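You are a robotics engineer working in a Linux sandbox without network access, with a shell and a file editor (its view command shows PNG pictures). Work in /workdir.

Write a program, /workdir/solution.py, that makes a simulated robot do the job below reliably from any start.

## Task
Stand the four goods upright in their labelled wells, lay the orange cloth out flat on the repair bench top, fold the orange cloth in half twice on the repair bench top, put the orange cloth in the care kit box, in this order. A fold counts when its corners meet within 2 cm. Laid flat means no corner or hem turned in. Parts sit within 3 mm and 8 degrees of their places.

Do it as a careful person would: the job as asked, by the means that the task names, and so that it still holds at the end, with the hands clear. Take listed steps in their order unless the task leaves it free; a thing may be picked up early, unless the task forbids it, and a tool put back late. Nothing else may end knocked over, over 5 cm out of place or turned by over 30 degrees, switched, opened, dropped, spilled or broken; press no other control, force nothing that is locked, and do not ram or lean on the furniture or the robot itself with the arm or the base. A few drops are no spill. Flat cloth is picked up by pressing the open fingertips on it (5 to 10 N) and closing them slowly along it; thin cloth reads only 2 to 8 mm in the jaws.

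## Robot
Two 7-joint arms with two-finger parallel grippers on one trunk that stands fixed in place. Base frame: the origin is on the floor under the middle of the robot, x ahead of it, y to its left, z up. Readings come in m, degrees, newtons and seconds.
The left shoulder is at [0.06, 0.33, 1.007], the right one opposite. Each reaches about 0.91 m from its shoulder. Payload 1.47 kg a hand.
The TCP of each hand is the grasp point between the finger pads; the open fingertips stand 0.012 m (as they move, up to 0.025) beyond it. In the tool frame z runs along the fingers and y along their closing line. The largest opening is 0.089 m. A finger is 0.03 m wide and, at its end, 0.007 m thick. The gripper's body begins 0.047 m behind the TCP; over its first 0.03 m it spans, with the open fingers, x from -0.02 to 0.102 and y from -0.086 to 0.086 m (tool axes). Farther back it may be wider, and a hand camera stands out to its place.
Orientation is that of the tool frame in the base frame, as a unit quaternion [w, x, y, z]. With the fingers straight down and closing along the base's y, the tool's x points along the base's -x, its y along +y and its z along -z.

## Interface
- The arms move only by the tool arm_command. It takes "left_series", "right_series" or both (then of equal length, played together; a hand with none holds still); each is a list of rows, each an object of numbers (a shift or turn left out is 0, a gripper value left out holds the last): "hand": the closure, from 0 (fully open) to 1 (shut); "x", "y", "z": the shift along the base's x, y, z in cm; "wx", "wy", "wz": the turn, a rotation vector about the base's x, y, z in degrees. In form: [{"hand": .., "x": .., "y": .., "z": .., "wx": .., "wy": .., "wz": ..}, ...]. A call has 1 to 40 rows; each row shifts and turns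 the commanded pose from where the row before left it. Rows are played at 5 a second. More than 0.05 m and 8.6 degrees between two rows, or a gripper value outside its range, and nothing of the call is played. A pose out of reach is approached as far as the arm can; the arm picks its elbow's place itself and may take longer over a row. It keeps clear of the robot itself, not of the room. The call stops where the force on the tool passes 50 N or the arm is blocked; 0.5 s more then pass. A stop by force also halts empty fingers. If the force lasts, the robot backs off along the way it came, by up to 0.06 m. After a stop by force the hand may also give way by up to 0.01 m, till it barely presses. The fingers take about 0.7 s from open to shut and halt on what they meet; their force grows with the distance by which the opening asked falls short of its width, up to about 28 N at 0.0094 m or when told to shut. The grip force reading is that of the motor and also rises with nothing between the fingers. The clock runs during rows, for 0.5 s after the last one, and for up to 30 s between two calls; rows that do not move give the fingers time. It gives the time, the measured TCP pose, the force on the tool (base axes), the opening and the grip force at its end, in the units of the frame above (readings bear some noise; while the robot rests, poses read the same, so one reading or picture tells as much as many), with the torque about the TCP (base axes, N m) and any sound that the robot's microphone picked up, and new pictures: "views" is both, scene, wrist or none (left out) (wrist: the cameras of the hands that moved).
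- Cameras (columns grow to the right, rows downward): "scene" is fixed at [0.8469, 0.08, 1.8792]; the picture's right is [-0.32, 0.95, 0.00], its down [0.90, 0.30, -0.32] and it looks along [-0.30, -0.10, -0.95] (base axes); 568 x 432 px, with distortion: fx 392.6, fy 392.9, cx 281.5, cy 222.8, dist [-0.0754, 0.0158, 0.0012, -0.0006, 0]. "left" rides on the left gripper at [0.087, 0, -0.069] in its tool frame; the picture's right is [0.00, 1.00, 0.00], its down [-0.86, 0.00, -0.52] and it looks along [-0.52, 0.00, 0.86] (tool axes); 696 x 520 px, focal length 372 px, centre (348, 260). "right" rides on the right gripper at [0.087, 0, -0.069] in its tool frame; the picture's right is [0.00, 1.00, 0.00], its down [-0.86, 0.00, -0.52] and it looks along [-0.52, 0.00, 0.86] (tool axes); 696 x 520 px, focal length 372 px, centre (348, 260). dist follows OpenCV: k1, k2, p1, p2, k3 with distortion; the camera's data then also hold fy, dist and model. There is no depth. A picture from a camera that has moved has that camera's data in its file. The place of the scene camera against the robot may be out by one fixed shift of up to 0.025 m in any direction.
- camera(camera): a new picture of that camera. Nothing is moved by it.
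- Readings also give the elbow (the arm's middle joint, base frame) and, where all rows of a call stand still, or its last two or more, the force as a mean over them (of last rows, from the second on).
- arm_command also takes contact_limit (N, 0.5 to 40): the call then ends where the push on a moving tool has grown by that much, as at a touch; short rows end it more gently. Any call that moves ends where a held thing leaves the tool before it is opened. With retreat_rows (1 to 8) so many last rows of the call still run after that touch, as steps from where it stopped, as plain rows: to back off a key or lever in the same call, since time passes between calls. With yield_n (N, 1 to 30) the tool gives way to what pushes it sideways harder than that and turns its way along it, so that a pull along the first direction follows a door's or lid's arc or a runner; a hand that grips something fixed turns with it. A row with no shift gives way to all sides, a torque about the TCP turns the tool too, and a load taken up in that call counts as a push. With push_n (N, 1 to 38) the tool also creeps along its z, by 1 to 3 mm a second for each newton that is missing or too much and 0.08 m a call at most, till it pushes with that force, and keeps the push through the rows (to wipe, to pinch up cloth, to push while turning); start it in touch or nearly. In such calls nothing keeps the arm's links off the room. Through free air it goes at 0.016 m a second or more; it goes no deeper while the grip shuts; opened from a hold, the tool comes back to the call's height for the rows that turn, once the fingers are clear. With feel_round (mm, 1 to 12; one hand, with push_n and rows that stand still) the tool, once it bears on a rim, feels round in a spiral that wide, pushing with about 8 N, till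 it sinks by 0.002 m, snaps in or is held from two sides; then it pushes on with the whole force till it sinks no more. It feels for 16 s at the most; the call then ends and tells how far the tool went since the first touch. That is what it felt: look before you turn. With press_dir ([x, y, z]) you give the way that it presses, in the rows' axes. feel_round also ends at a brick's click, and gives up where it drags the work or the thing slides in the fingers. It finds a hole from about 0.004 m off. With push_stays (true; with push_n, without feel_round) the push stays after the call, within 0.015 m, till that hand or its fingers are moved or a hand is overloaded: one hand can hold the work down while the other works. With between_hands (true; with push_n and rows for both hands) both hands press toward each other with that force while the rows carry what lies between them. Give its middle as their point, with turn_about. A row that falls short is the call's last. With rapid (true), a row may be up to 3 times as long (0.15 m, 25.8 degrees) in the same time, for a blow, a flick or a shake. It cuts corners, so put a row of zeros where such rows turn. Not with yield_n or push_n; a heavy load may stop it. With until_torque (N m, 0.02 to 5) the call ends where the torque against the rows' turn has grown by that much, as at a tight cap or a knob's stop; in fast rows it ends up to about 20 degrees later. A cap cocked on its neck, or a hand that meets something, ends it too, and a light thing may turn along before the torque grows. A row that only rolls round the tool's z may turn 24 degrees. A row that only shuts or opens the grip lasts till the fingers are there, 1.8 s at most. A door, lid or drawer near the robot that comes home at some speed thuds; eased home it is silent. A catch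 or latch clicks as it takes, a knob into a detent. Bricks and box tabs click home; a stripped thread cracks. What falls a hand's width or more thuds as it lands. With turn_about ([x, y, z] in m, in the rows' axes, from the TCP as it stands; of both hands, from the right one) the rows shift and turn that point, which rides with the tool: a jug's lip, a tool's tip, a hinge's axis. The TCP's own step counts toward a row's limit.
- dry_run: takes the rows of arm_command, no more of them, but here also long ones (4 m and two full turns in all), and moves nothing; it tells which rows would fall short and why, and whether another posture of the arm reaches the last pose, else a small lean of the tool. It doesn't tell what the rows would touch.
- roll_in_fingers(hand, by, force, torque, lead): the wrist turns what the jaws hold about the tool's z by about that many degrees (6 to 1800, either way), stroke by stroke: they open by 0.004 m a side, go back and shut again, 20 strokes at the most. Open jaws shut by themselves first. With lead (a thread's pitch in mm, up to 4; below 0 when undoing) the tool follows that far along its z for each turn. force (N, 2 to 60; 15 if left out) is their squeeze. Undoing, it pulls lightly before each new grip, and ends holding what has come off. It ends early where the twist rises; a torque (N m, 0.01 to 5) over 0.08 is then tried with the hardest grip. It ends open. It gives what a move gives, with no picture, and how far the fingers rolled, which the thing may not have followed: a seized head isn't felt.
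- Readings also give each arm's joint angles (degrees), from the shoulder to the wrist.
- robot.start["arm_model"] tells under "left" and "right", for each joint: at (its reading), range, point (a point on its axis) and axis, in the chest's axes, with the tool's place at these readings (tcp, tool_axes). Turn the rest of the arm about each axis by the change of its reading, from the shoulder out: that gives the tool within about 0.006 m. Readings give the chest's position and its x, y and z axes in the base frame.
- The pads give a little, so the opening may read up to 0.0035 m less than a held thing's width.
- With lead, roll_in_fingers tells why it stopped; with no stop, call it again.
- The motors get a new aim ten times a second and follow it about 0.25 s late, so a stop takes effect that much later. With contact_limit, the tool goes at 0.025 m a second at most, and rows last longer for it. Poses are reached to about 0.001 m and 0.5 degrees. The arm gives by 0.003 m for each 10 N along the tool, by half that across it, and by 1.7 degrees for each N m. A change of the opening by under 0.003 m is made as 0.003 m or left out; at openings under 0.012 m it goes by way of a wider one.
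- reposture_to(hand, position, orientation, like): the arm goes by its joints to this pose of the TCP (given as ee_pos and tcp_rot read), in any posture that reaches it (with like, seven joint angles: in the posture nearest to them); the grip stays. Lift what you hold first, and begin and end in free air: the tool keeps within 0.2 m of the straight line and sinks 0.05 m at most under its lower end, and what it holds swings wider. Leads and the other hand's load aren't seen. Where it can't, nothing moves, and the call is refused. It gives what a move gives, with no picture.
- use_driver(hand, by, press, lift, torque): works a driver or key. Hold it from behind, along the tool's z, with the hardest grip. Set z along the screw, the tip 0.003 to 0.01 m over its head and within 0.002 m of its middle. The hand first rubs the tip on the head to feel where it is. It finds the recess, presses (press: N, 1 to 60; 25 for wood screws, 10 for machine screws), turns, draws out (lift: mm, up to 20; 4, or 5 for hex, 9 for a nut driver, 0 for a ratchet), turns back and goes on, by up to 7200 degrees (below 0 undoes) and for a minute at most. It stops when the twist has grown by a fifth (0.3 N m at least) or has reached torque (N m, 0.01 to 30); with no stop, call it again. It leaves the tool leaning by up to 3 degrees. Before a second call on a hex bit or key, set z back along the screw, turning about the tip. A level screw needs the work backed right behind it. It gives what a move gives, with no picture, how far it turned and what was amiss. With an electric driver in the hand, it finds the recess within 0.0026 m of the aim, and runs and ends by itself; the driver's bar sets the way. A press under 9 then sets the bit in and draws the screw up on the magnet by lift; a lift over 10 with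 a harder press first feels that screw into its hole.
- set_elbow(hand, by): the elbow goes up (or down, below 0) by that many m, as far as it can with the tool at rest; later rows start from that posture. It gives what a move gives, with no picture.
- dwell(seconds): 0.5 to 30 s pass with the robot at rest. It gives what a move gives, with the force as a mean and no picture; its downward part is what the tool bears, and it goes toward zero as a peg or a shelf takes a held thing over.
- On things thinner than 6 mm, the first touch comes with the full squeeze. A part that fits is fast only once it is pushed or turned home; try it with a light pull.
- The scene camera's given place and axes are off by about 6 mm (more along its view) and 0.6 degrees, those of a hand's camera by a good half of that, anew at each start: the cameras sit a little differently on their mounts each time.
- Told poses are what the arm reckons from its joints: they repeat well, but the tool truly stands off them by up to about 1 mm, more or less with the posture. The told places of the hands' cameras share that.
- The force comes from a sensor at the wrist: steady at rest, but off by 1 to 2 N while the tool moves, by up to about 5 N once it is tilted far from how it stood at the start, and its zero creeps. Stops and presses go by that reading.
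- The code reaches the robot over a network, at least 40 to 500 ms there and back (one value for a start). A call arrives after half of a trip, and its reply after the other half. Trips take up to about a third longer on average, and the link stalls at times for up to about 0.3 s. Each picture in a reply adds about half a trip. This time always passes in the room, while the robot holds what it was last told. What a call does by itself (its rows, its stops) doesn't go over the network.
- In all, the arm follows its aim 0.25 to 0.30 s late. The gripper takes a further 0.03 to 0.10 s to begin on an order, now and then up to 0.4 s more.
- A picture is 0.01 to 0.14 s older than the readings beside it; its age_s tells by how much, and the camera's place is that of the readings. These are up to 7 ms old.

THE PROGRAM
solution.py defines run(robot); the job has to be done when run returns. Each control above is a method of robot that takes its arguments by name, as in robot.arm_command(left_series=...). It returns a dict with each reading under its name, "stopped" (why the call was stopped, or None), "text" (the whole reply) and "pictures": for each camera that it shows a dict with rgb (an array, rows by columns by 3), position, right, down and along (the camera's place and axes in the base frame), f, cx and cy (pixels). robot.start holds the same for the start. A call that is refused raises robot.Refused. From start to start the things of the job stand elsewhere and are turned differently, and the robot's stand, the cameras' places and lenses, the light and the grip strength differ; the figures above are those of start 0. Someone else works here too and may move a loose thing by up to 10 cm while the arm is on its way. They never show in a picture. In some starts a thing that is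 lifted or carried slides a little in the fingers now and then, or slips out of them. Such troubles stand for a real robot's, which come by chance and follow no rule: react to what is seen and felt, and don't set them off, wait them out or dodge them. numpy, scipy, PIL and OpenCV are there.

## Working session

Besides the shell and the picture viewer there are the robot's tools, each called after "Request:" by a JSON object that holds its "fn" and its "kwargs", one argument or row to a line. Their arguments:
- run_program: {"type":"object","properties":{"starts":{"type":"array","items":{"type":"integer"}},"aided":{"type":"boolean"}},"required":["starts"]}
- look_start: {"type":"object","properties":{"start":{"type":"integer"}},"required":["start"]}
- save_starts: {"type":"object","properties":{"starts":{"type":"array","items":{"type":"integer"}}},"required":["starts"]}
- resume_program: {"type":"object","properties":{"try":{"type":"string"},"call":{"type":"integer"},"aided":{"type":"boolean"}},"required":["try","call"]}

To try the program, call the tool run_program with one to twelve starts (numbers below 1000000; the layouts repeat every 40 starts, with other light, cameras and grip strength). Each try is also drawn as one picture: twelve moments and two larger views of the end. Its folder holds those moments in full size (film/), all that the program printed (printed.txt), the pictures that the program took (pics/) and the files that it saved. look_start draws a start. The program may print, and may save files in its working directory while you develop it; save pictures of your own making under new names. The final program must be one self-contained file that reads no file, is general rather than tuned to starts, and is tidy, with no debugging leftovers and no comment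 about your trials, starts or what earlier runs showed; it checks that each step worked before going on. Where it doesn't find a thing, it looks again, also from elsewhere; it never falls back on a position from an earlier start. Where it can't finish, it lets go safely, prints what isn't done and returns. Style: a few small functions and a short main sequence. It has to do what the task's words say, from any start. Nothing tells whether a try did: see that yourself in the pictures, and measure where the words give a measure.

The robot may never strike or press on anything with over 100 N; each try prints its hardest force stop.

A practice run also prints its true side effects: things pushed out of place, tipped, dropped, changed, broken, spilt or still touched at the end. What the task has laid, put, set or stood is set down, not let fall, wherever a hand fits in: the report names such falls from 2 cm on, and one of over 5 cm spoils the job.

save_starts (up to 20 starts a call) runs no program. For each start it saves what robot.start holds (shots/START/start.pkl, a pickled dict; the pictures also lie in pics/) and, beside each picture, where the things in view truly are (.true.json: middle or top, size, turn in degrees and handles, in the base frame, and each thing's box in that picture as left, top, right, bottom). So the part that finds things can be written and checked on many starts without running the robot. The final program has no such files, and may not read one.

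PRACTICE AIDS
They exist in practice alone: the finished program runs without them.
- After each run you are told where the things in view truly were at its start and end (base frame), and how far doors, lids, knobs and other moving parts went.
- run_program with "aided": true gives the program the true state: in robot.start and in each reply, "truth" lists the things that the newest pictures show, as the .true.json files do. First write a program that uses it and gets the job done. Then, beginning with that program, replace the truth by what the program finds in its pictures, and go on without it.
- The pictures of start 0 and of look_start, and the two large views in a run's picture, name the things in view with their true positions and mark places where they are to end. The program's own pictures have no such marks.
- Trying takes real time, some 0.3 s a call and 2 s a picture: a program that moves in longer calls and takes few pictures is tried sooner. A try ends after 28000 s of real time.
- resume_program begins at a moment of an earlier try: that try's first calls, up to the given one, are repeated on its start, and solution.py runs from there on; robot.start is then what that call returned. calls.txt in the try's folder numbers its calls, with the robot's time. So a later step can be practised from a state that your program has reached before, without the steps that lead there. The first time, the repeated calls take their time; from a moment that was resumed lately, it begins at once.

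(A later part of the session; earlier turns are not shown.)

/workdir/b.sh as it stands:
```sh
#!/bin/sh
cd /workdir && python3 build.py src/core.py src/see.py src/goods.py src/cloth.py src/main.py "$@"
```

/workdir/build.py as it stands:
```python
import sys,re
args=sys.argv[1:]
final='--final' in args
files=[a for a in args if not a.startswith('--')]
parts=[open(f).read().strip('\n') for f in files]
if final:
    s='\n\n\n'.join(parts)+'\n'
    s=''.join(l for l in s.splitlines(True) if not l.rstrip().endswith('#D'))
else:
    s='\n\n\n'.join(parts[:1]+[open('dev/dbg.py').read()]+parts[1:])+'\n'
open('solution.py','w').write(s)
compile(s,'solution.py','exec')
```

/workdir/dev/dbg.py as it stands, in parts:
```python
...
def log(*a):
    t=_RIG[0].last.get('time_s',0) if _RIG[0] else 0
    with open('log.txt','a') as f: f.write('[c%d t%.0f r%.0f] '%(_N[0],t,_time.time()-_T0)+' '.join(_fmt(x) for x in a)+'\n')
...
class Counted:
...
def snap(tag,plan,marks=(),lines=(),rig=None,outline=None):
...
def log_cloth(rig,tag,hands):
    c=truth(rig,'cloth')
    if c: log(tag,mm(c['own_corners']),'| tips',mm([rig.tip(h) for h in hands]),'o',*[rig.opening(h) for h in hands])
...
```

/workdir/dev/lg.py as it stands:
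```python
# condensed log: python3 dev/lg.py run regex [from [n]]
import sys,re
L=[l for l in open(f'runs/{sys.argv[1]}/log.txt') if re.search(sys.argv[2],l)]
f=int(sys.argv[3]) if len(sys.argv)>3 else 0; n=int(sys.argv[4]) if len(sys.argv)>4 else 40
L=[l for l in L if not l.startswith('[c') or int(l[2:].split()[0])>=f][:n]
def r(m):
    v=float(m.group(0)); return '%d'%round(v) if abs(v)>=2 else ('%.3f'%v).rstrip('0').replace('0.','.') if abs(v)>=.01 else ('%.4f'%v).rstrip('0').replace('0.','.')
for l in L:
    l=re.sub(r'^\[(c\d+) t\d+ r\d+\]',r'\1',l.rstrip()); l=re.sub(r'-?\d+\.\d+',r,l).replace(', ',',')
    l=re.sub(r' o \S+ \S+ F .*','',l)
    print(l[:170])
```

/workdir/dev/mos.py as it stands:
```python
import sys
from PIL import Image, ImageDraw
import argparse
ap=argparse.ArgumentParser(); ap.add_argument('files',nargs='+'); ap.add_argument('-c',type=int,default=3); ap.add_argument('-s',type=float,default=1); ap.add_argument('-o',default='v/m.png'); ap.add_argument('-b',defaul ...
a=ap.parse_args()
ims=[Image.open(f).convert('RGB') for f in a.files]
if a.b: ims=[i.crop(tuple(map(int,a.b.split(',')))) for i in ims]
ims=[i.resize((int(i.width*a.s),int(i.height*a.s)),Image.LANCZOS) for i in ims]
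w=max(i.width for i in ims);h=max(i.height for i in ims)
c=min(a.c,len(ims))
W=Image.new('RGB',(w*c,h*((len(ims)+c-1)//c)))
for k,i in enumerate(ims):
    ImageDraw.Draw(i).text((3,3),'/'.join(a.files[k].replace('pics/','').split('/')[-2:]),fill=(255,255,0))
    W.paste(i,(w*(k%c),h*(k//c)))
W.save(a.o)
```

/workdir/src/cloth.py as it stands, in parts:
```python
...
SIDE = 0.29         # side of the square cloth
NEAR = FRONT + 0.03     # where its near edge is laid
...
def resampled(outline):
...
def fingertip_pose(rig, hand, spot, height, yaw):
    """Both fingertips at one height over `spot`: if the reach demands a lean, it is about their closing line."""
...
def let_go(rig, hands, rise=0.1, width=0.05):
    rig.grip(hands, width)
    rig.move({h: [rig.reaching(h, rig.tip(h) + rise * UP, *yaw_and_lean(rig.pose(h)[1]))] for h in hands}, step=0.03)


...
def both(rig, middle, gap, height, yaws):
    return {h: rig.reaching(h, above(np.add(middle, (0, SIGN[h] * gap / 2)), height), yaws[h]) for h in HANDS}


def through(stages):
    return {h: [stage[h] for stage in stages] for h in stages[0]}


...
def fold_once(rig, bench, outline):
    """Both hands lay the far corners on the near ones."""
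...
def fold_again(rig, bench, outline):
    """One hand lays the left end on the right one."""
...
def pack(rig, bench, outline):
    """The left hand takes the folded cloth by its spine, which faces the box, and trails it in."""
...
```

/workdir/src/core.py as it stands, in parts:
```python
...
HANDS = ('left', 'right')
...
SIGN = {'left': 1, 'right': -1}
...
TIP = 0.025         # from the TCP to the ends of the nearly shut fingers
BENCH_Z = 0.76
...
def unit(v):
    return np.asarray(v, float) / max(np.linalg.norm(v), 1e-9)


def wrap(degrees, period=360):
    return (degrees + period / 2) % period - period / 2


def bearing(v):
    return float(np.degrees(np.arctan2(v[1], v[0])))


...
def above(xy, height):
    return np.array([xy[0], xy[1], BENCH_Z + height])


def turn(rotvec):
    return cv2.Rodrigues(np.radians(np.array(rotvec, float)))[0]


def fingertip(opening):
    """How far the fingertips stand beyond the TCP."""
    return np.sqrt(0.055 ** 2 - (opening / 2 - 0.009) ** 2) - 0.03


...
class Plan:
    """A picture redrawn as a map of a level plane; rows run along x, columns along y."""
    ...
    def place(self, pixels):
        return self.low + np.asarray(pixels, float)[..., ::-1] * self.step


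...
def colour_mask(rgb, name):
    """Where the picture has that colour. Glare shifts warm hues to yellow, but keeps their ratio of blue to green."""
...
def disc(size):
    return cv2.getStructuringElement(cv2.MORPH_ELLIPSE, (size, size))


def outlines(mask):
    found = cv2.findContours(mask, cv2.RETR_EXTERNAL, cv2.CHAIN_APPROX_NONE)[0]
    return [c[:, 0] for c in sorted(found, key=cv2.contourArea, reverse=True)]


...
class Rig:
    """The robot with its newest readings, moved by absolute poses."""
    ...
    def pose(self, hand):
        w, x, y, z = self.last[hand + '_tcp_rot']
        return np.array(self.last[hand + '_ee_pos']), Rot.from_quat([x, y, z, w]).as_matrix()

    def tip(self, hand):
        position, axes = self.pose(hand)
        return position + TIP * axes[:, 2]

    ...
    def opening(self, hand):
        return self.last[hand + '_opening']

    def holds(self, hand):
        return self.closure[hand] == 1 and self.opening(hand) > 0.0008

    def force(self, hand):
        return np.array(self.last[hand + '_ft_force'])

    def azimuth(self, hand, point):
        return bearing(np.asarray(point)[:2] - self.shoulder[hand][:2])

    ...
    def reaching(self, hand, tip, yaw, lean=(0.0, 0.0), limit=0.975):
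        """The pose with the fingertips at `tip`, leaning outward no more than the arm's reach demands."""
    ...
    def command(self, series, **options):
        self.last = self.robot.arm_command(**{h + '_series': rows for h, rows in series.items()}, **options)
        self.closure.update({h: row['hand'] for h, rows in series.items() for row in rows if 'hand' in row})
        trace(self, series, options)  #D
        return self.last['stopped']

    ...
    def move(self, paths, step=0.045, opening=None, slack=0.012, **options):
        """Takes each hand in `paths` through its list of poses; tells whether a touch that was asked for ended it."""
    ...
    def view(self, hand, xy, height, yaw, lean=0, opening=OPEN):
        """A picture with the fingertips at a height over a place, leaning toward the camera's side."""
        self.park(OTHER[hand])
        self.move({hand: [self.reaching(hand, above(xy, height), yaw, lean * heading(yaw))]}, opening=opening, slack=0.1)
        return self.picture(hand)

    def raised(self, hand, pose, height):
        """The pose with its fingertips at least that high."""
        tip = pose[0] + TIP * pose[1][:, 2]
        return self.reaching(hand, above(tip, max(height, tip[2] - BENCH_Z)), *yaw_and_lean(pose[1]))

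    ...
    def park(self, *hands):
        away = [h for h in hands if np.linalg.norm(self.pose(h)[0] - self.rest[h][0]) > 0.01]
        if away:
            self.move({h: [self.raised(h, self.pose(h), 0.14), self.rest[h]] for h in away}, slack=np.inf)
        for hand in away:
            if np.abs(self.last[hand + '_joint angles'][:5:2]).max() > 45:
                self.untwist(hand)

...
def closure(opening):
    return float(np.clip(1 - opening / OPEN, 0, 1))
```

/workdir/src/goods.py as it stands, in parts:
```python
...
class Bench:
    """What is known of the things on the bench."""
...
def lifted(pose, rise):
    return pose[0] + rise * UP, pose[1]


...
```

```bash
cd /workdir; cat > dev/xlib.py <<'E'
def shot(rig,bench,tag):
    y=bench.lane
    pic=rig.view('left' if y > 0 else 'right', (0.61, y), 0.33, 0, 28)
    plan=Plan(pic,(0.43,y-0.21),(0.85,y+0.21),0.002)
    mask = cv2.morphologyEx(colour_mask(plan.rgb, 'orange'), cv2.MORPH_CLOSE, disc(5))
    outline = resampled(plan.place(outlines(cv2.morphologyEx(mask, cv2.MORPH_OPEN, disc(3)))[0]))
    snap(tag,plan,[],[],rig,outline)
    return outline
def rect(outline):
    box = cv2.boxPoints(cv2.minAreaRect(outline.astype(np.float32))).astype(float)
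    return np.array(sorted(box,key=lambda q:(bearing(q-box.mean(0))-90)%360))   # near-left, near-right, far-right, far-left
def near_yaw(rig,hand,spot,yaw,liked=35):
    l=rig.azimuth(hand,spot)+liked*SIGN[hand]
    return l+wrap(yaw-l,180)
def touch_down(rig,spots,opening,limit=4):
    poses = {h: fingertip_pose(rig, h, p, -0.001-(TIP-fingertip(opening)), yaw) for h, (p, yaw) in spots.items()}
    rig.park(*(h for h in HANDS if h not in spots and not rig.holds(h)))
    rig.move({h: [rig.raised(h, pose, 0.08), lifted(pose, 0.03)] for h, pose in poses.items()}, opening=opening)
    rig.move({h: [lifted(pose,0.003)] for h, pose in poses.items()}, contact_limit=8)
def jaw_rows(widths,drift=(0,0),lead=3,tail=1):
    rows=[{} for _ in range(lead+len(widths)+tail-1)]
    for k,(a,b) in enumerate(zip(widths,widths[1:])):
        rows[lead+k].update(hand=closure(b),wz=0.3*(-1)**k)
        rows[lead+k-1].update(x=50*abs(b-a)*drift[0],y=50*abs(b-a)*drift[1],z=100*(fingertip(b)-fingertip(a)))
    return rows
def iron(rig,strokes,push=4):
    touch_down(rig,{h:(p,near_yaw(rig,h,p,bearing(w)+90)) for h,(p,w) in strokes.items()},0.012)
    rig.command({h:jaw_rows(np.linspace(0.012,0.086,11),w) for h,(p,w) in strokes.items()},push_n=push)
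    for h in strokes: log('iron',h,rig.tip(h)-[0,0,BENCH_Z],rig.opening(h),rig.force(h))
    rig.move({h:[lifted(rig.pose(h),0.05)] for h in strokes},slack=1)
def pleat(rig,spots,opening=0.04,push=6):
    touch_down(rig,spots,opening)
    rig.command({h:jaw_rows(np.r_[np.linspace(opening,0.012,4),0],tail=0) for h in spots},push_n=push)
    log_cloth(rig,'pleat',spots)
def unpleat(rig,hands,opening=0.06,push=4):
    rig.command({h:jaw_rows(np.r_[0,np.linspace(0.012,opening,6)],lead=6) for h in hands},push_n=push)
    for h in hands: log('unpleat',h,rig.tip(h)-[0,0,BENCH_Z],rig.opening(h),rig.force(h))
    rig.move({h:[lifted(rig.pose(h),0.05)] for h in hands},slack=1)
def run(robot):
    rig, bench = Rig(Counted(robot)), Bench()
    bench.lane=LANE; bench.box=np.array([0.65,LANE+0.287,0])
    rig.rest = both(rig, (0.6, bench.lane), 0.66, 0.3, dict.fromkeys(HANDS, 0))
    try: experiment(rig,bench)
    except Exception as e:
        import traceback; log(traceback.format_exc()[-700:])
E
cat > dev/x1.py <<'E'
LANE=0.05
def experiment(rig,bench):
    q=rect(shot(rig,bench,'start'))
    out=[unit(p-q.mean(0)) for p in q]
    for ks in ((0,1),(3,2)):
        iron(rig,{h:(q[k]-0.07*out[k],out[k]) for h,k in zip(HANDS,ks)})
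    q=rect(shot(rig,bench,'ironed'))
    out=[unit(p-q.mean(0)) for p in q]
    yaws={h:bearing(-out[k]) for k,h in enumerate(HANDS)}
    pleat(rig,{h:(q[k]-0.03*out[k],yaws[h]) for k,h in enumerate(HANDS)})
    gap=np.linalg.norm(rig.tip('left')-rig.tip('right'))-0.005
    yaws={'left':-45,'right':45}
    rig.move(through([{h: rig.raised(h, rig.pose(h), 0.06) for h in HANDS}, both(rig, (0.68,LANE), gap, SIDE + 0.02, yaws)]), step=0.035)
    log_cloth(rig,'up',HANDS)
    stages = [both(rig, (NEAR + x, bench.lane), gap, height, yaws) for x, height in [(SIDE + 0.04, SIDE + 0.01), (0.11, 0.075), (0.05, 0.03), (0.03, 0.012)]]
    rig.move(through(stages[:1]), step=0.02)
    rig.move(through(stages[1:]), step=0.025)
    unpleat(rig,HANDS)
    q=rect(shot(rig,bench,'radial'))
    ends=[(q[0]+q[3])/2,(q[1]+q[2])/2]; w=unit(ends[0]-ends[1])
    yaws={'left':bearing(w),'right':bearing(-w)}
    pleat(rig,{h:(ends[k]-0.03*SIGN[h]*w,yaws[h]) for k,h in enumerate(HANDS)},0.05)
    gap=np.linalg.norm(rig.tip('left')-rig.tip('right'))
    yaws={'left':90,'right':-90}
    rig.move(through([{h: rig.raised(h, rig.pose(h), 0.16) for h in HANDS}, both(rig, (0.76,LANE), gap, 0.16, yaws)]), step=0.02)
    log_cloth(rig,'up',HANDS)
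    rig.move(through([both(rig, (x,LANE), gap, z, yaws) for x,z in ((0.63,0.05),(0.56,0.012))]), step=0.02)
    log_cloth(rig,'down',HANDS)
    let_go(rig,HANDS)
    q=rect(shot(rig,bench,'mid'))
E
./b.sh dev/xlib.py dev/x1.py; grep -n "def lifted" -A3 src/goods.py
```

```text
173:def lifted(pose, rise):
174-    return pose[0] + rise * UP, pose[1]
175-
176-
```

Request:
{"fn": "resume_program", "kwargs": {
  "try": "018_start32",
  "call": 42,
  "aided": true
}}

```text
start 32: the program ran to its end; ended at 161 s after 17 calls; force stops 0; side effects: none; picture: runs/019_start32/film.png
truly, at the start (base frame, m): screen spray middle [0.717, -0.342, 0.774], turned -110.0 degrees; green tube of cotton buds middle [0.508, -0.199, 0.801], turned 145.0 degrees; red dust brush middle [0.64, -0.272, 0.815], turned -111.0 degrees; yellow felt squeegee middle [0.616, -0.335, 0.802], turned -111.0 degrees; orange cloth middle [0.58, 0.031, 0.778], its own corners [[0.531, 0.028, 0.761], [0.569, -0.066, 0.761], [0.527, 0.019, 0.762], [0.613, 0.17, 0.761]], 24% lying open; repair bench top top [0.825, 0.31, 0.76], turned -90.0 degrees; care kit box top [0.615, 0.33, 0.764], turned -90.0 degrees; bagged phone case middle [0.587, -0.773, 0.903], turned 160.0 degrees; bagged phone case middle [0.625, -0.773, 0.903], turned 160.0 degrees; bagged phone case middle [0.663, -0.773, 0.903], turned 160.0 degrees; bagged phone case middle [0.701, -0.773, 0.903], turned 160.0 degrees; bagged phone case middle [0.755, -0.773, 0.901], turned 160.0 degrees; bagged phone case middle [0.809, -0.773, 0.901], turned 160.0 degrees; care kit box middle [0.65, 0.33, 0.773], turned -90.0 degrees; bagged phone case middle [0.861, -0.773, 0.903], turned 160.0 degrees
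truly, at the end (base frame, m): screen spray middle [0.717, -0.342, 0.774], turned -110.0 degrees; green tube of cotton buds middle [0.508, -0.199, 0.801], turned 145.0 degrees; red dust brush middle [0.64, -0.272, 0.815], turned -111.0 degrees; yellow felt squeegee middle [0.616, -0.335, 0.802], turned -111.0 degrees; orange cloth middle [0.649, 0.077, 0.762], its own corners [[0.495, 0.213, 0.769], [0.53, -0.048, 0.779], [0.798, -0.057, 0.764], [0.79, 0.214, 0.783]], 95% lying open; repair bench top top [0.825, 0.31, 0.76], turned -90.0 degrees; care kit box top [0.603, 0.319, 0.764], turned -89.0 degrees; care kit box middle [0.638, 0.32, 0.773], turned -89.0 degrees; goods stand middle [0.646, -0.255, 0.771], turned -111.0 degrees; phone main board middle [0.84, 0.31, 0.761], turned -78.0 degrees; job card middle [0.795, 0.55, 0.76], turned -90.0 degrees
truly, parts that move: tweezers leg turns from 0 (shut) to 5 (open) degrees: -0 at the start, -0 to -0 on the way, -0 at the end
```

```bash
cd /workdir; cat runs/019_start32/log.txt | cut -c1-250; cut -c1-260 runs/019_start32/trace.txt | sed 's/q\[[^]]*\]//g'; python3 dev/mos.py runs/019_start32/o_*.png -c 4
```

```text
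[c2 t121 r371] start true 497,175,10 533,-64,10 780,-99,9 779,182,19 open 0.9700 top 0.7790
[c5 t131 r392] iron left [0.5106, 0.1703, -0.0099] 0.0860 [-0.4, 0.1, 2.4]
[c5 t131 r392] iron right [0.5107, -0.0839, -0.0114] 0.0865 [-0.6, 0.0, 2.4]
[c9 t143 r418] NOTE right hand out of reach, approached as far as the arm can row 10 (row 10: the arm is stretched; short by 0.003 m and 0.0 degrees)
[c9 t143 r418] iron left [0.7556, 0.1642, -0.0028] 0.0644 [-0.3, -1.5, 4.6]
[c9 t143 r418] iron right [0.7526, -0.076, -0.0036] 0.0644 [0.3, 1.5, 3.3]
[c10 t145 r425] NOTE right hand out of reach, approached as far as the arm can row 3 (row 3: the arm is stretched; short by 0.009 m and 0.0 degrees)
[c13 t151 r449] ironed true 499,223,6 529,-51,22 798,-57,4 790,209,26 open 0.9600 top 0.7860
[c15 t157 r456] STOP stopped in row 1 (left hand): the force on the tool changed by as much as was asked; the commanded p
[c16 t160 r461] pleat 495,213,9 526,-47,14 798,-57,4 790,214,23 | tips 520,207,26 520,-53,14 o 0.0000 0.0000
[c17 t161 r466] STOP stopped in row 3 (left hand): the held thing left the tool; the commanded pose is now the measured o
[c17 t161 r466] Traceback (most recent call last):
  File "solution.py", line 1255, in run
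    try: experiment(rig,bench)
         ~~~~~~~~~~^^^^^^^^^^^
  File "solution.py", line 1272, in experiment
    rig.move(through([{h: rig.raised(h, rig.pose(h), 0.06) for h in HANDS}, both(rig, (0.68,LANE), gap, SIDE + 0.02, yaws)]), step=0.035)
    ~~~~~~~~^^^^^^^^^^^^^^^^^^^^^^^^^^^^^^^^^^^^^^^^^^^^^^^^^^^^^^^^^^^^^^^^^^^^^^^^^^^^^^^^^^^^^^^^^^^^^^^^^^^^^^^^^^^^^^^^^^^^^^^^^^^^^
  File "solution.py", line 250, in move
    raise Trouble(stopped)
<run_path>.Trouble: stopped in row 3 (left hand): the held thing left the tool; the commanded pose is now the measured one

c1 t121.3 n2 {} l [0.5985, 0.0498, 1.1127] o0.0888 F[0.5, -0.2, -0.1]  [[0.497, 0.175, 0.77], [0.533, -0.064, 0.77], [0.78, -0.099, 0.769], [0.779, 0.182, 0.779]]
c3 t125.4 n11 {} l [0.5366, 0.1455, 0.8133] o0.012 F[0.0, -0.3, 0.4]  r [0.5362, -0.0586, 0.8134] o0.0124 F[0.0, -0.1, 0.0]  [[0.497, 0.175, 0.77], [0.533, -0.064, 0.77], [0.78, -0.099, 0.769], [0.779, 
c4 t127.5 n2 {'contact_limit': 8} l [0.5365, 0.1447, 0.787] o0.012 F[0.4, -0.3, 0.7]  r [0.5372, -0.0577, 0.7868] o0.0124 F[-0.2, -0.5, -0.1]  [[0.496, 0.175, 0.77], [0.534, -0.062, 0.761], [0.78, -0.099
c5 t131.3 n14 {'push_n': 4} l [0.5105, 0.1702, 0.7751] o0.086 F[-0.4, 0.1, 2.4]  r [0.5106, -0.084, 0.7736] o0.0865 F[-0.6, 0.0, 2.4]  [[0.469, 0.196, 0.76], [0.507, -0.082, 0.782], [0.773, -0.089, 0.769
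c6 t133.1 n4 {} l [0.5106, 0.1701, 0.8248] o0.0856 F[0.2, 0.0, -0.1]  r [0.5112, -0.0839, 0.8228] o0.086 F[-0.1, -0.2, 0.1]  [[0.469, 0.193, 0.766], [0.508, -0.082, 0.782], [0.773, -0.089, 0.769], [0.761
c7 t137.5 n16 {} l [0.7357, 0.1445, 0.8137] o0.012 F[0.2, -0.3, 0.1]  r [0.7336, -0.0586, 0.8152] o0.0115 F[-0.3, -0.2, 0.3]  [[0.469, 0.193, 0.766], [0.508, -0.082, 0.782], [0.773, -0.089, 0.769], [
c8 t139.6 n2 {'contact_limit': 8} l [0.7352, 0.1452, 0.7874] o0.012 F[-0.2, -0.4, 1.6]  r [0.7342, -0.0595, 0.7877] o0.0115 F[-0.2, 0.0, 0.2]  [[0.469, 0.193, 0.766], [0.508, -0.082, 0.782], [0.774, 
c9 t143.1 n14 {'push_n': 4} l [0.7556, 0.1642, 0.7822] o0.0644 F[-0.3, -1.5, 4.6]  r [0.7516, -0.077, 0.7814] o0.0644 F[0.3, 1.5, 3.3]  [[0.484, 0.206, 0.766], [0.511, -0.068, 0.782], [0.776, -0.079,
c10 t144.9 n4 {} l [0.7553, 0.1657, 0.8212] o0.0639 F[-0.2, -0.2, -0.1]  r [0.7514, -0.0787, 0.8122] o0.0637 F[-0.4, -0.1, 0.1]  [[0.491, 0.214, 0.766], [0.517, -0.061, 0.782], [0.787, -0.071, 0.764],
c11 t148.3 n12 {} r [0.5992, -0.2795, 1.0852] o0.0637 F[-0.4, -0.4, -0.3]  [[0.491, 0.214, 0.766], [0.517, -0.061, 0.782], [0.787, -0.071, 0.764], [0.778, 0.211, 0.81]]
c12 t151.3 n10 {} l [0.5985, 0.0502, 1.1129] o0.0888 F[0.3, -0.1, 0.0]  [[0.499, 0.223, 0.766], [0.529, -0.051, 0.782], [0.798, -0.057, 0.764], [0.79, 0.209, 0.786]]
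c14 t155.4 n11 {} l [0.5175, 0.2064, 0.8116] o0.04 F[0.1, -0.2, 0.5]  r [0.5203, -0.0532, 0.8124] o0.0396 F[-0.5, 0.4, -0.6]  [[0.499, 0.223, 0.766], [0.529, -0.051, 0.782], [0.798, -0.057, 0.764], [0
c15 t157.0 n2 {'contact_limit': 8} l [0.5181, 0.2068, 0.81] o0.04 F[-0.8, -0.4, 1.9]  r [0.5192, -0.0532, 0.8064] o0.0396 F[-0.5, -0.3, -0.1]  [[0.499, 0.223, 0.766], [0.529, -0.051, 0.782], [0.798, -
c16 t159.5 n7 {'push_n': 6} l [0.5196, 0.2068, 0.8108] o0.0 F[0.6, 1.0, 5.7]  r [0.5197, -0.0535, 0.7988] o0.0 F[-0.3, 0.1, 0.2]  [[0.495, 0.213, 0.769], [0.526, -0.047, 0.774], [0.798, -0.057, 0.764]
c17 t161.1 n12 {} l [0.5209, 0.2059, 0.8413] o0.0 F[-0.2, -0.3, 0.2]  r [0.5237, -0.0536, 0.843] o0.0 F[-0.7, -0.4, -0.1]  [[0.495, 0.213, 0.769], [0.53, -0.048, 0.779], [0.798, -0.057, 0.764], [0.79,
```

View /workdir/v/m.png

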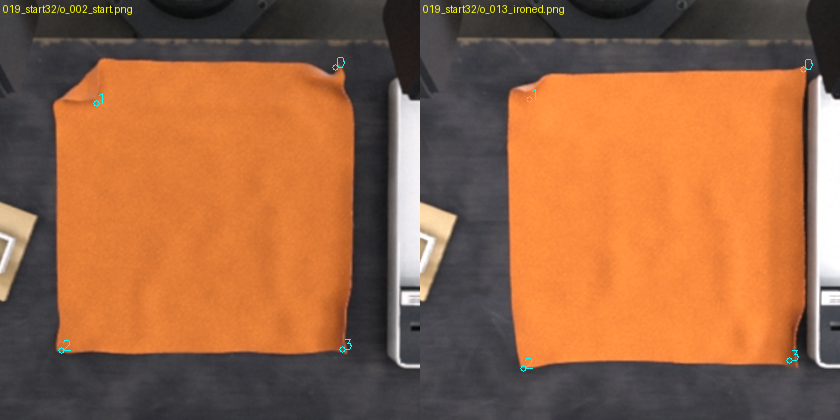

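```bash
cd /workdir; python3 - <<'E'
s=open('dev/xlib.py').read()
s=s.replace('''def touch_down(rig,spots,opening,limit=4):
    poses = {h: fingertip_pose(rig, h, p, -0.001-(TIP-fingertip(opening)), yaw) for h, (p, yaw) in spots.items()}
''','''def shove_box(rig,y,by=0.09):
    P=lambda y,z: rig.reaching('left',above((0.64,y),z),0)
    rig.move({'left':[P(y+0.04,0.1),P(y+0.04,0.012)]},opening=0.012)
    rig.move({'left':[P(y+0.09+by,0.012)]},step=0.015)
    rig.move({'left':[P(y+0.07+by,0.012),P(y+0.07+by,0.12)]})
def touch_down(rig,spots,opening,tilt={}):
    poses = {h: fingertip_pose(rig, h, p, -0.001-(TIP-fingertip(opening)), yaw) for h, (p, yaw) in spots.items()}
    for h,t in tilt.items(): poses[h]=(poses[h][0],turn([t[1],-t[0],0])@poses[h][1])
''')
s=s.replace('''def iron(rig,strokes,push=4):''','''def iron(rig,strokes,push=5,tilt=1.5):''').replace("in strokes.items()},0.012)","in strokes.items()},0.012,{h:tilt*w for h,(p,w) in strokes.items()})")
open('dev/xlib.py','w').write(s)
s=open('dev/x1.py').read()
s=s.replace("    q=rect(shot(rig,bench,'start'))","    shove_box(rig,0.33)\n    q=rect(shot(rig,bench,'start'))")
s=s.replace('''    for ks in ((0,1),(3,2)):
        iron(rig,{h:(q[k]-0.07*out[k],out[k]) for h,k in zip(HANDS,ks)})''','''    for d in (0.11,0.075):
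        iron(rig,{h:(q[k]-d*out[k],out[k]) for h,k in zip(HANDS,(0,1))})''')
s+='''    o=rect(shot(rig,bench,'mid2'))
    c=o.mean(0); yaw=wrap(bearing(o[3]-o[0]),180)
    pleat(rig,{'left':(c,yaw)},0.06)
    rig.move({'left':[rig.reaching('left',above(c+(0,dy),z),yaw) for dy,z in ((0,0.16),(-0.1,0.16),(0.03,0.05),(0.08,0.012))]},step=0.02)
    let_go(rig,['left'])
    shot(rig,bench,'twice')
'''
s=s.replace("    o=rect(shot(rig,bench,'mid2'))","    o=q")
open('dev/x1.py','w').write(s)
E
./b.sh dev/xlib.py dev/x1.py
```

```text
(no output)
```

Request:
{"fn": "resume_program", "kwargs": {
  "try": "018_start32",
  "call": 42,
  "aided": true
}}

```text
start 32: the program ran to its end; ended at 247 s after 45 calls; force stops 0; side effects: none; picture: runs/020_start32/film.png
truly, at the start (base frame, m): screen spray middle [0.717, -0.342, 0.774], turned -110.0 degrees; green tube of cotton buds middle [0.508, -0.199, 0.801], turned 145.0 degrees; red dust brush middle [0.64, -0.272, 0.815], turned -111.0 degrees; yellow felt squeegee middle [0.616, -0.335, 0.802], turned -111.0 degrees; orange cloth middle [0.58, 0.031, 0.778], its own corners [[0.531, 0.028, 0.761], [0.569, -0.066, 0.761], [0.527, 0.019, 0.762], [0.613, 0.17, 0.761]], 24% lying open; repair bench top top [0.825, 0.31, 0.76], turned -90.0 degrees; care kit box top [0.615, 0.33, 0.764], turned -90.0 degrees; bagged phone case middle [0.587, -0.773, 0.903], turned 160.0 degrees; bagged phone case middle [0.625, -0.773, 0.903], turned 160.0 degrees; bagged phone case middle [0.663, -0.773, 0.903], turned 160.0 degrees; bagged phone case middle [0.701, -0.773, 0.903], turned 160.0 degrees; bagged phone case middle [0.755, -0.773, 0.901], turned 160.0 degrees; bagged phone case middle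 [0.809, -0.773, 0.901], turned 160.0 degrees; care kit box middle [0.65, 0.33, 0.773], turned -90.0 degrees; bagged phone case middle [0.861, -0.773, 0.903], turned 160.0 degrees
truly, at the end (base frame, m): screen spray middle [0.717, -0.342, 0.774], turned -110.0 degrees; green tube of cotton buds middle [0.508, -0.199, 0.801], turned 145.0 degrees; red dust brush middle [0.64, -0.272, 0.815], turned -111.0 degrees; yellow felt squeegee middle [0.616, -0.335, 0.802], turned -111.0 degrees; orange cloth middle [0.622, 0.068, 0.769], its own corners [[0.672, 0.001, 0.761], [0.667, 0.003, 0.773], [0.682, -0.017, 0.771], [0.702, 0.06, 0.761]], 25% lying open; repair bench top top [0.825, 0.31, 0.76], turned -90.0 degrees; care kit box top [0.599, 0.437, 0.764], turned -100.0 degrees; goods stand middle [0.646, -0.255, 0.771], turned -111.0 degrees
truly, parts that move: heating plate knob turns from 0 (shut) to 120 (open) degrees: 0 at the start, 0 to 0 on the way, 0 at the end; tweezers leg turns from 0 (shut) to 5 (open) degrees: -0 at the start, -0 to -0 on the way, -0 at the end
```

```bash
cd /workdir; cat > last.sh <<'E'
#!/bin/sh
cd /workdir; r=$(ls runs | tail -1); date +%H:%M; python3 dev/lg.py $r "${1:-.}" | cut -c1-170; python3 dev/mos.py runs/$r/o_*.png -c ${2:-5} -s ${3:-0.8}
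E
chmod +x last.sh; ./last.sh
```

```text
04:58
c5 start true 497,175,10 533,-64,10 780,-99,9 779,182,19 open .97 top .779
c8 iron left [.538,.142,-.0089] .086 [.1,.1,2]
c8 iron right [.538,-.056,-.0099] .086 [-.4,-.6,3]
c12 iron left [.514,.167,-.0093] .086 [-.3,-.3,3]
c12 iron right [.514,-.08,-.011] .087 [-.6,.,3]
c16 ironed true 489,187,7 499,-96,19 780,-99,9 779,182,19 open .98 top .779
c19 pleat 493,183,2 491,-100,8 770,-103,7 768,179,23 | tips 508,170,1 509,-83,1 o .0032 .0021
c20 up 664,189,305 659,-95,308 717,-57,35 722,207,85 | tips 679,176,306 678,-77,305 o .0021 .0016
c23 unpleat left [.535,.174,.0028] .06 [-.1,.,.]
c23 unpleat right [.535,-.073,.0026] .06 [-.4,-.2,-.1]
c27 radial true 524,190,10 505,-76,1 794,-91,7 781,193,18 open .89 top .778
c30 pleat 535,200,4 525,-76,1 780,-95,5 773,188,19 | tips 650,174,2 651,-65,1 o .0023 .0023
c31 up 747,194,39 756,-82,26 783,-104,33 779,171,12 | tips 759,169,155 758,-70,155 o .0023 .0023
c32 down 663,201,9 674,-76,8 685,-106,11 703,174,24 | tips 560,169,12 559,-69,12 o .0023 .0023
c37 mid true 665,200,8 675,-76,9 686,-106,11 705,176,21 open .53 top .781
c40 pleat 667,178,7 675,-55,7 688,-82,13 707,159,14 | tips 627,46,2 o .011
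c45 twice true 672,1,1 667,3,13 682,-17,11 702,60,1 open .25 top .796
```

View /workdir/v/m.png

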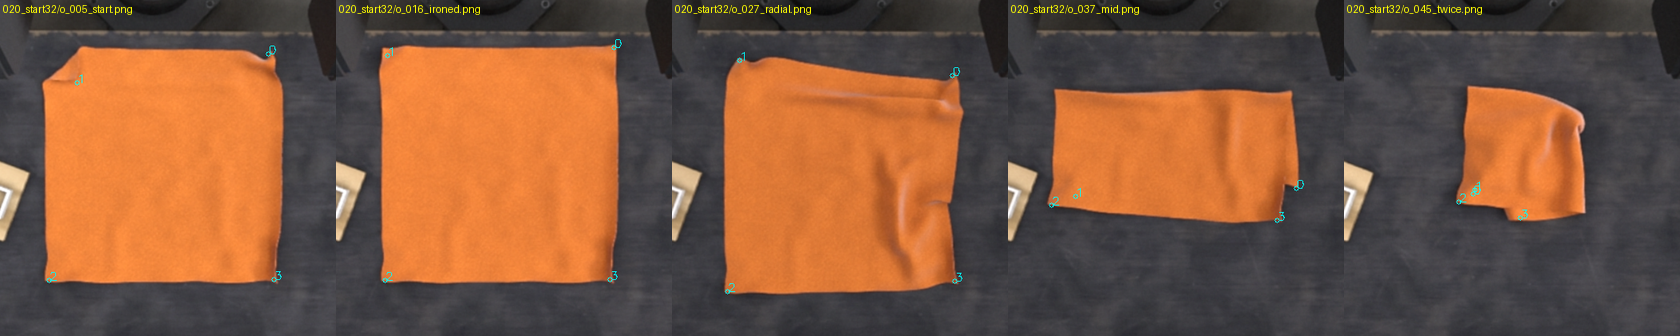

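```bash
cd /workdir
python3 - <<'E'
s=open('dev/xlib.py').read()
s=s.replace('''    for h,t in tilt.items(): poses[h]=(poses[h][0],turn([t[1],-t[0],0])@poses[h][1])
''','''    for h,t in tilt.items():
        far=fingertip_pose(rig,h,spots[h][0]+0.04*unit(t),-0.012,spots[h][1])
        if far[1][2,2]>poses[h][1][2,2]: poses[h]=far[0]+np.r_[-0.04*unit(t),0.011],far[1]
        poses[h]=(poses[h][0],turn([t[1],-t[0],0])@poses[h][1])
''')
open('dev/xlib.py','w').write(s)
E
cat > dev/x2.py <<'E'
LANE=0.05
def experiment(rig,bench):
    bench.box[1]=0.43
    q=rect(shot(rig,bench,'start'))
    out=[unit(p-q.mean(0)) for p in q]
    for ks in ((0,1),(3,2)):
        iron(rig,{h:(q[k]-0.065*out[k],out[k]) for h,k in zip(HANDS,ks)},tilt=0.8)
    o=shot(rig,bench,'ironed'); q=rect(o)
    fold_once(rig,bench,o)
    shot(rig,bench,'fold1')
    iron(rig,{h:(q[k]-0.08*out[k],out[k]) for h,k in zip(HANDS,(0,1))})
    o=shot(rig,bench,'iron1'); q=rect(o)
    P.update(sweep2=0.0,inset2=0.012,sweep3=0,inset3=0.012)
    fold_again(rig,bench,o)
    shot(rig,bench,'fold2')
    w=unit(q[1]-q[0])
    iron(rig,{'right':(0.6*q[1]+0.4*q[2]-0.07*w,w)})
    o=shot(rig,bench,'iron2')
    pack(rig,bench,o)
    bench.lane=0.42
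    shot(rig,bench,'packed')
E
./b.sh dev/xlib.py dev/x2.py
```

```text
(no output)
```

Request:
{"fn": "resume_program", "kwargs": {
  "try": "020_start32",
  "call": 16,
  "aided": true
}}

```text
start 32: the program ran to its end; ended at 52 s after 1 calls; force stops 0; side effects: ck cloth is still touched; picture: runs/021_start32/film.png
truly, at the start (base frame, m): screen spray middle [0.717, -0.342, 0.774], turned -110.0 degrees; green tube of cotton buds middle [0.508, -0.199, 0.801], turned 145.0 degrees; red dust brush middle [0.64, -0.272, 0.815], turned -111.0 degrees; yellow felt squeegee middle [0.616, -0.335, 0.802], turned -111.0 degrees; orange cloth middle [0.58, 0.031, 0.778], its own corners [[0.531, 0.028, 0.761], [0.569, -0.066, 0.761], [0.527, 0.019, 0.762], [0.613, 0.17, 0.761]], 24% lying open; repair bench top top [0.825, 0.31, 0.76], turned -90.0 degrees; care kit box top [0.615, 0.33, 0.764], turned -90.0 degrees; bagged phone case middle [0.587, -0.773, 0.903], turned 160.0 degrees; bagged phone case middle [0.625, -0.773, 0.903], turned 160.0 degrees; bagged phone case middle [0.663, -0.773, 0.903], turned 160.0 degrees; bagged phone case middle [0.701, -0.773, 0.903], turned 160.0 degrees; bagged phone case middle [0.755, -0.773, 0.901], turned 160.0 degrees; bagged phone case middle [0.809, -0.773, 0.901], turned 160.0 degrees; care kit box middle [0.65, 0.33, 0.773], turned -90.0 degrees; bagged phone case middle [0.861, -0.773, 0.903], turned 160.0 degrees
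truly, at the end (base frame, m): screen spray middle [0.717, -0.342, 0.774], turned -110.0 degrees; green tube of cotton buds middle [0.508, -0.199, 0.801], turned 145.0 degrees; red dust brush middle [0.64, -0.272, 0.815], turned -111.0 degrees; yellow felt squeegee middle [0.616, -0.335, 0.802], turned -111.0 degrees; orange cloth middle [0.563, 0.052, 0.774], its own corners [[0.534, 0.06, 0.761], [0.539, -0.067, 0.761], [0.509, 0.073, 0.761], [0.606, 0.16, 0.765]], 23% lying open; repair bench top top [0.825, 0.31, 0.76], turned -90.0 degrees; care kit box top [0.615, 0.33, 0.764], turned -90.0 degrees; care kit box middle [0.65, 0.33, 0.773], turned -90.0 degrees; phone main board middle [0.84, 0.31, 0.761], turned -78.0 degrees; goods stand middle [0.646, -0.255, 0.771], turned -111.0 degrees; roll of masking tape middle [0.975, 0.305, 0.772], turned -90.0 degrees; screen cleaning sponge middle [0.9, 0.44, 0.77]; opened phone middle [0.988, -0.021, 0.768], turned -78.0 degrees; clear screen guard middle [1.021, 0.035, 0.763], turned -89.0 degrees; screen guard liner middle [1.023, 0.035, 0.763], turned -89.0 degrees; job card middle [0.795, 0.55, 0.76], turned -90.0 degrees
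```

```bash
cd /workdir; head -3 runs/020_start32/calls.txt; wc -l runs/020_start32/calls.txt; ./last.sh . 4
```

```text
1 3.6 s reposture_to
2 7.9 s reposture_to
3 11.6 s arm_command
87 runs/020_start32/calls.txt
05:01
c1 STOP stopped in row 7 (right hand): the held thing left the tool; the commanded pose is now the measured
c1 rect(shot(rig,bench,'start'))
           ~~~~^^^^^^^^^^^^^^^^^^^
  File "solution.py",line 1215,in shot
    pic=rig.view('left' if y > 0 else 'right',(.61,y),.33,0,28)
  File "solution.py",line 257,in view
    self.park(OTHER[hand])
    ~~~~~~~~~^^^^^^^^^^^^^
  File "solution.py",line 273,in park
    self.move({h: [self.raised(h,self.pose(h),.14),self.rest[h]] for h in away},slack=np.inf)
    ~~~~~~~~~^^^^^^^^^^^^^^^^^^^^^^^^^^^^^^^^^^^^^^^^^^^^^^^^^^^^^^^^^^^^^^^^^^^^^^^^^^^^^^^^^^^^^
  File "solution.py",line 250,in move
    raise Trouble(stopped)
<run_path>.Trouble: stopped in row 7 (right hand): the held thing left the tool; the commanded pose is now the measured oneTraceback (most recent call last):
  File "/workdir/dev/mos.py", line 6, in <module>
    ims=[Image.open(f).convert('RGB') for f in a.files]
         ~~~~~~~~~~^^^
    fp = builtins.open(filename, "rb")
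FileNotFoundError: [Errno 2] No such file or directory: 'runs/021_start32/o_*.png'
```

View /workdir/v/m.png

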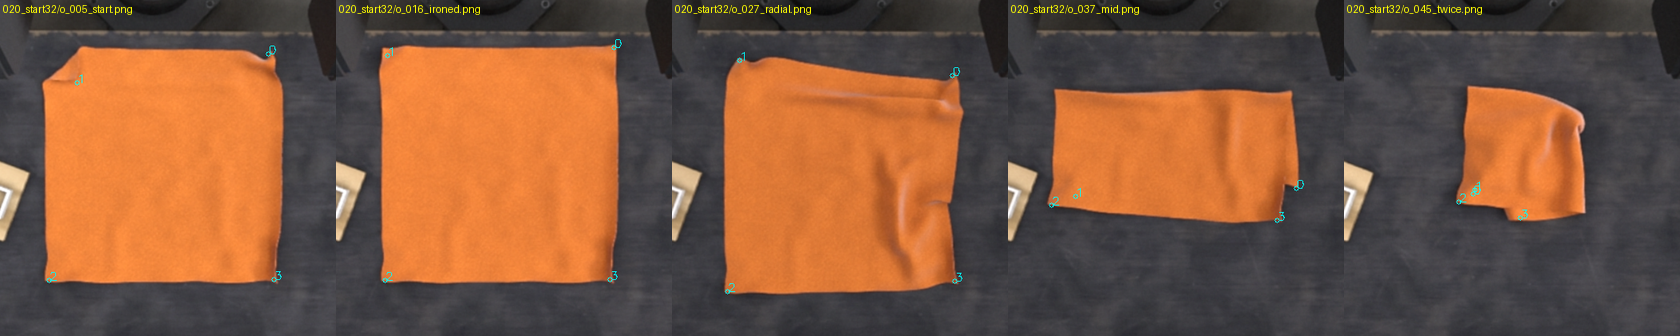

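Request:
{"fn": "resume_program", "kwargs": {
  "try": "020_start32",
  "call": 58,
  "aided": true
}}

```text
start 32: the program ran to its end; ended at 208 s after 17 calls; force stops 0; side effects: ck cloth is still touched; picture: runs/022_start32/film.png
truly, at the start (base frame, m): screen spray middle [0.717, -0.342, 0.774], turned -110.0 degrees; green tube of cotton buds middle [0.508, -0.199, 0.801], turned 145.0 degrees; red dust brush middle [0.64, -0.272, 0.815], turned -111.0 degrees; yellow felt squeegee middle [0.616, -0.335, 0.802], turned -111.0 degrees; orange cloth middle [0.58, 0.031, 0.778], its own corners [[0.531, 0.028, 0.761], [0.569, -0.066, 0.761], [0.527, 0.019, 0.762], [0.613, 0.17, 0.761]], 24% lying open; repair bench top top [0.825, 0.31, 0.76], turned -90.0 degrees; care kit box top [0.615, 0.33, 0.764], turned -90.0 degrees; bagged phone case middle [0.587, -0.773, 0.903], turned 160.0 degrees; bagged phone case middle [0.625, -0.773, 0.903], turned 160.0 degrees; bagged phone case middle [0.663, -0.773, 0.903], turned 160.0 degrees; bagged phone case middle [0.701, -0.773, 0.903], turned 160.0 degrees; bagged phone case middle [0.755, -0.773, 0.901], turned 160.0 degrees; bagged phone case middle [0.809, -0.773, 0.901], turned 160.0 degrees; care kit box middle [0.65, 0.33, 0.773], turned -90.0 degrees; bagged phone case middle [0.861, -0.773, 0.903], turned 160.0 degrees
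truly, at the end (base frame, m): screen spray middle [0.717, -0.342, 0.774], turned -110.0 degrees; green tube of cotton buds middle [0.508, -0.199, 0.801], turned 145.0 degrees; red dust brush middle [0.64, -0.272, 0.815], turned -111.0 degrees; yellow felt squeegee middle [0.616, -0.335, 0.802], turned -111.0 degrees; orange cloth middle [0.605, 0.117, 0.765], its own corners [[0.555, 0.258, 0.767], [0.544, -0.027, 0.778], [0.619, -0.011, 0.766], [0.57, 0.223, 0.799]], 41% lying open; repair bench top top [0.825, 0.31, 0.76], turned -90.0 degrees; care kit box top [0.599, 0.437, 0.764], turned -100.0 degrees; care kit box middle [0.634, 0.431, 0.773], turned -100.0 degrees; goods stand middle [0.646, -0.255, 0.771], turned -111.0 degrees; phone main board middle [0.84, 0.31, 0.761], turned -78.0 degrees; screen cleaning sponge middle [0.9, 0.44, 0.77]; roll of masking tape middle [0.975, 0.305, 0.772], turned -90.0 degrees; job card middle [0.802, 0.57, 0.76], turned -100.0 degrees; opened phone middle [0.988, -0.021, 0.768], turned -78.0 degrees
truly, parts that move: heating plate knob turns from 0 (shut) to 120 (open) degrees: 0 at the start, 0 to 0 on the way, 0 at the end; tweezers leg turns from 0 (shut) to 5 (open) degrees: -0 at the start, -0 to -0 on the way, -0 at the end
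```

```bash
cd /workdir; ./last.sh . 4
```

```text
05:06
c2 start true 489,187,7 499,-96,19 780,-99,9 779,182,19 open .98 top .779
c5 iron left [.505,.173,-.0093] .086 [-.5,.,3]
c5 iron right [.506,-.087,-.011] .086 [-.6,-.1,3]
c9 iron left [.764,.173,-.012] .088 [-.8,-3,2]
c9 iron right [.766,-.085,-.0087] .087 [.1,1.6,4]
c13 ironed true 539,252,7 521,-34,20 803,-49,6 833,224,11 open .96 top .78
c13 before 539,252,7 521,-34,20 803,-49,6 833,224,11 | tips 610,50,331 600,-280,300 o .089 .086
c16 pinch left [.833,.226] -51 16 z .0058 o .0032 8
c16 pinch right [.802,-.052] 41 17 z .0039 o .0032 5
c16 pinched 563,257,6 543,-28,19 794,-47,0 827,194,14 | tips 818,206,6 790,-31,4 o .0032 .0032
c17 STOP stopped in row 17 (right hand): the held thing left the tool; the commanded pose is now the measured
c17         ~~~~~~~~~~^^^^^^^^^^^
  File "solution.py",line 1277,in experiment
    fold_once(rig,bench,o)
    ~~~~~~~~~^^^^^^^^^^^^^
  File "solution.py",line 1129,in fold_once
    swing_over(rig,{h: (quad[k] + .03 * inward[k],rig.yaw(h) - 90 * SIGN[h]) for k,h in enumerate(HANDS)})
    ~~~~~~~~~~^^^^^^^^^^^^^^^^^^^^^^^^^^^^^^^^^^^^^^^^^^^^^^^^^^^^^^^^^^^^^^^^^^^^^^^^^^^^^^^^^^^^^^^^^^^^^^^^
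  File "solution.py",line 1115,in swing_over
    rig.move(paths,step=.02)
    ~~~~~~~~^^^^^^^^^^^^^^^^^^
  File "solution.py",line 250,in move
    raise Trouble(stopped)
<run_path>.Trouble: stopped in row 17 (right hand): the held thing left the tool; the commanded pose is now the measured one
```

View /workdir/v/m.png

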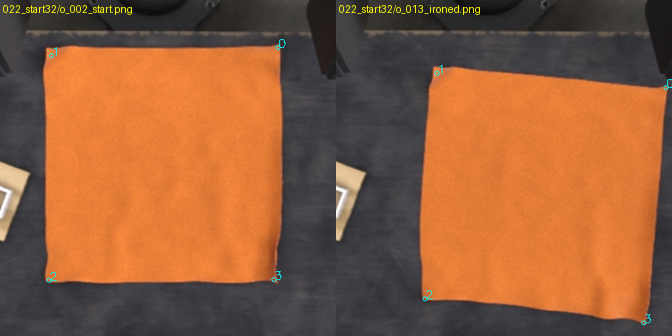

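```bash
cd /workdir; ls runs/022_start32/film; tail -2 runs/022_start32/trace.txt | cut -c1-330; grep -h "Trouble" runs/022_start32/log.txt; python3 -c "
from PIL import Image
i=Image.open('runs/022_start32/film.png');print(i.size); i.crop((0,i.height*3//5,i.width,i.height)).save('v/m.png')"
```

```text
00_119s.png
01_127s.png
02_137s.png
03_137s.png
04_145s.png
05_153s.png
06_161s.png
07_173s.png
08_185s.png
09_185s.png
10_198s.png
11_208s.png
c16 t203.0 n8 {'push_n': 6} l [0.8134, 0.2114, 0.7898] o0.0032 F[-0.9, -6.5, 7.5] q[-3, 69, 23, 43, -11, 56, -42] r [0.7839, -0.0357, 0.7877] o0.0032 F[-0.4, 6.3, 4.9] q[15, 69, 12, 43, -6, 51, -19] [[0.563, 0.257, 0.766], [0.543, -0.028, 0.779], [0.794, -0.047, 0.76], [0.827, 0.194, 0.774]]
c17 t207.2 n19 {} l [0.5799, 0.2345, 0.8182] o0.0021 F[0.0, -0.3, 0.5] q[-23, 26, 36, 113, -22, 45, -107] r [0.5579, -0.0258, 0.8184] o0.0 F[-0.4, -0.3, 0.1] q[9, 34, 26, 99, -19, 50, -79] [[0.555, 0.258, 0.767], [0.544, -0.027, 0.778], [0.619, -0.011, 0.766], [0.57, 0.224, 0.799]]
    raise Trouble(stopped)
<run_path>.Trouble: stopped in row 17 (right hand): the held thing left the tool; the commanded pose is now the measured one
(1280, 1000)
```

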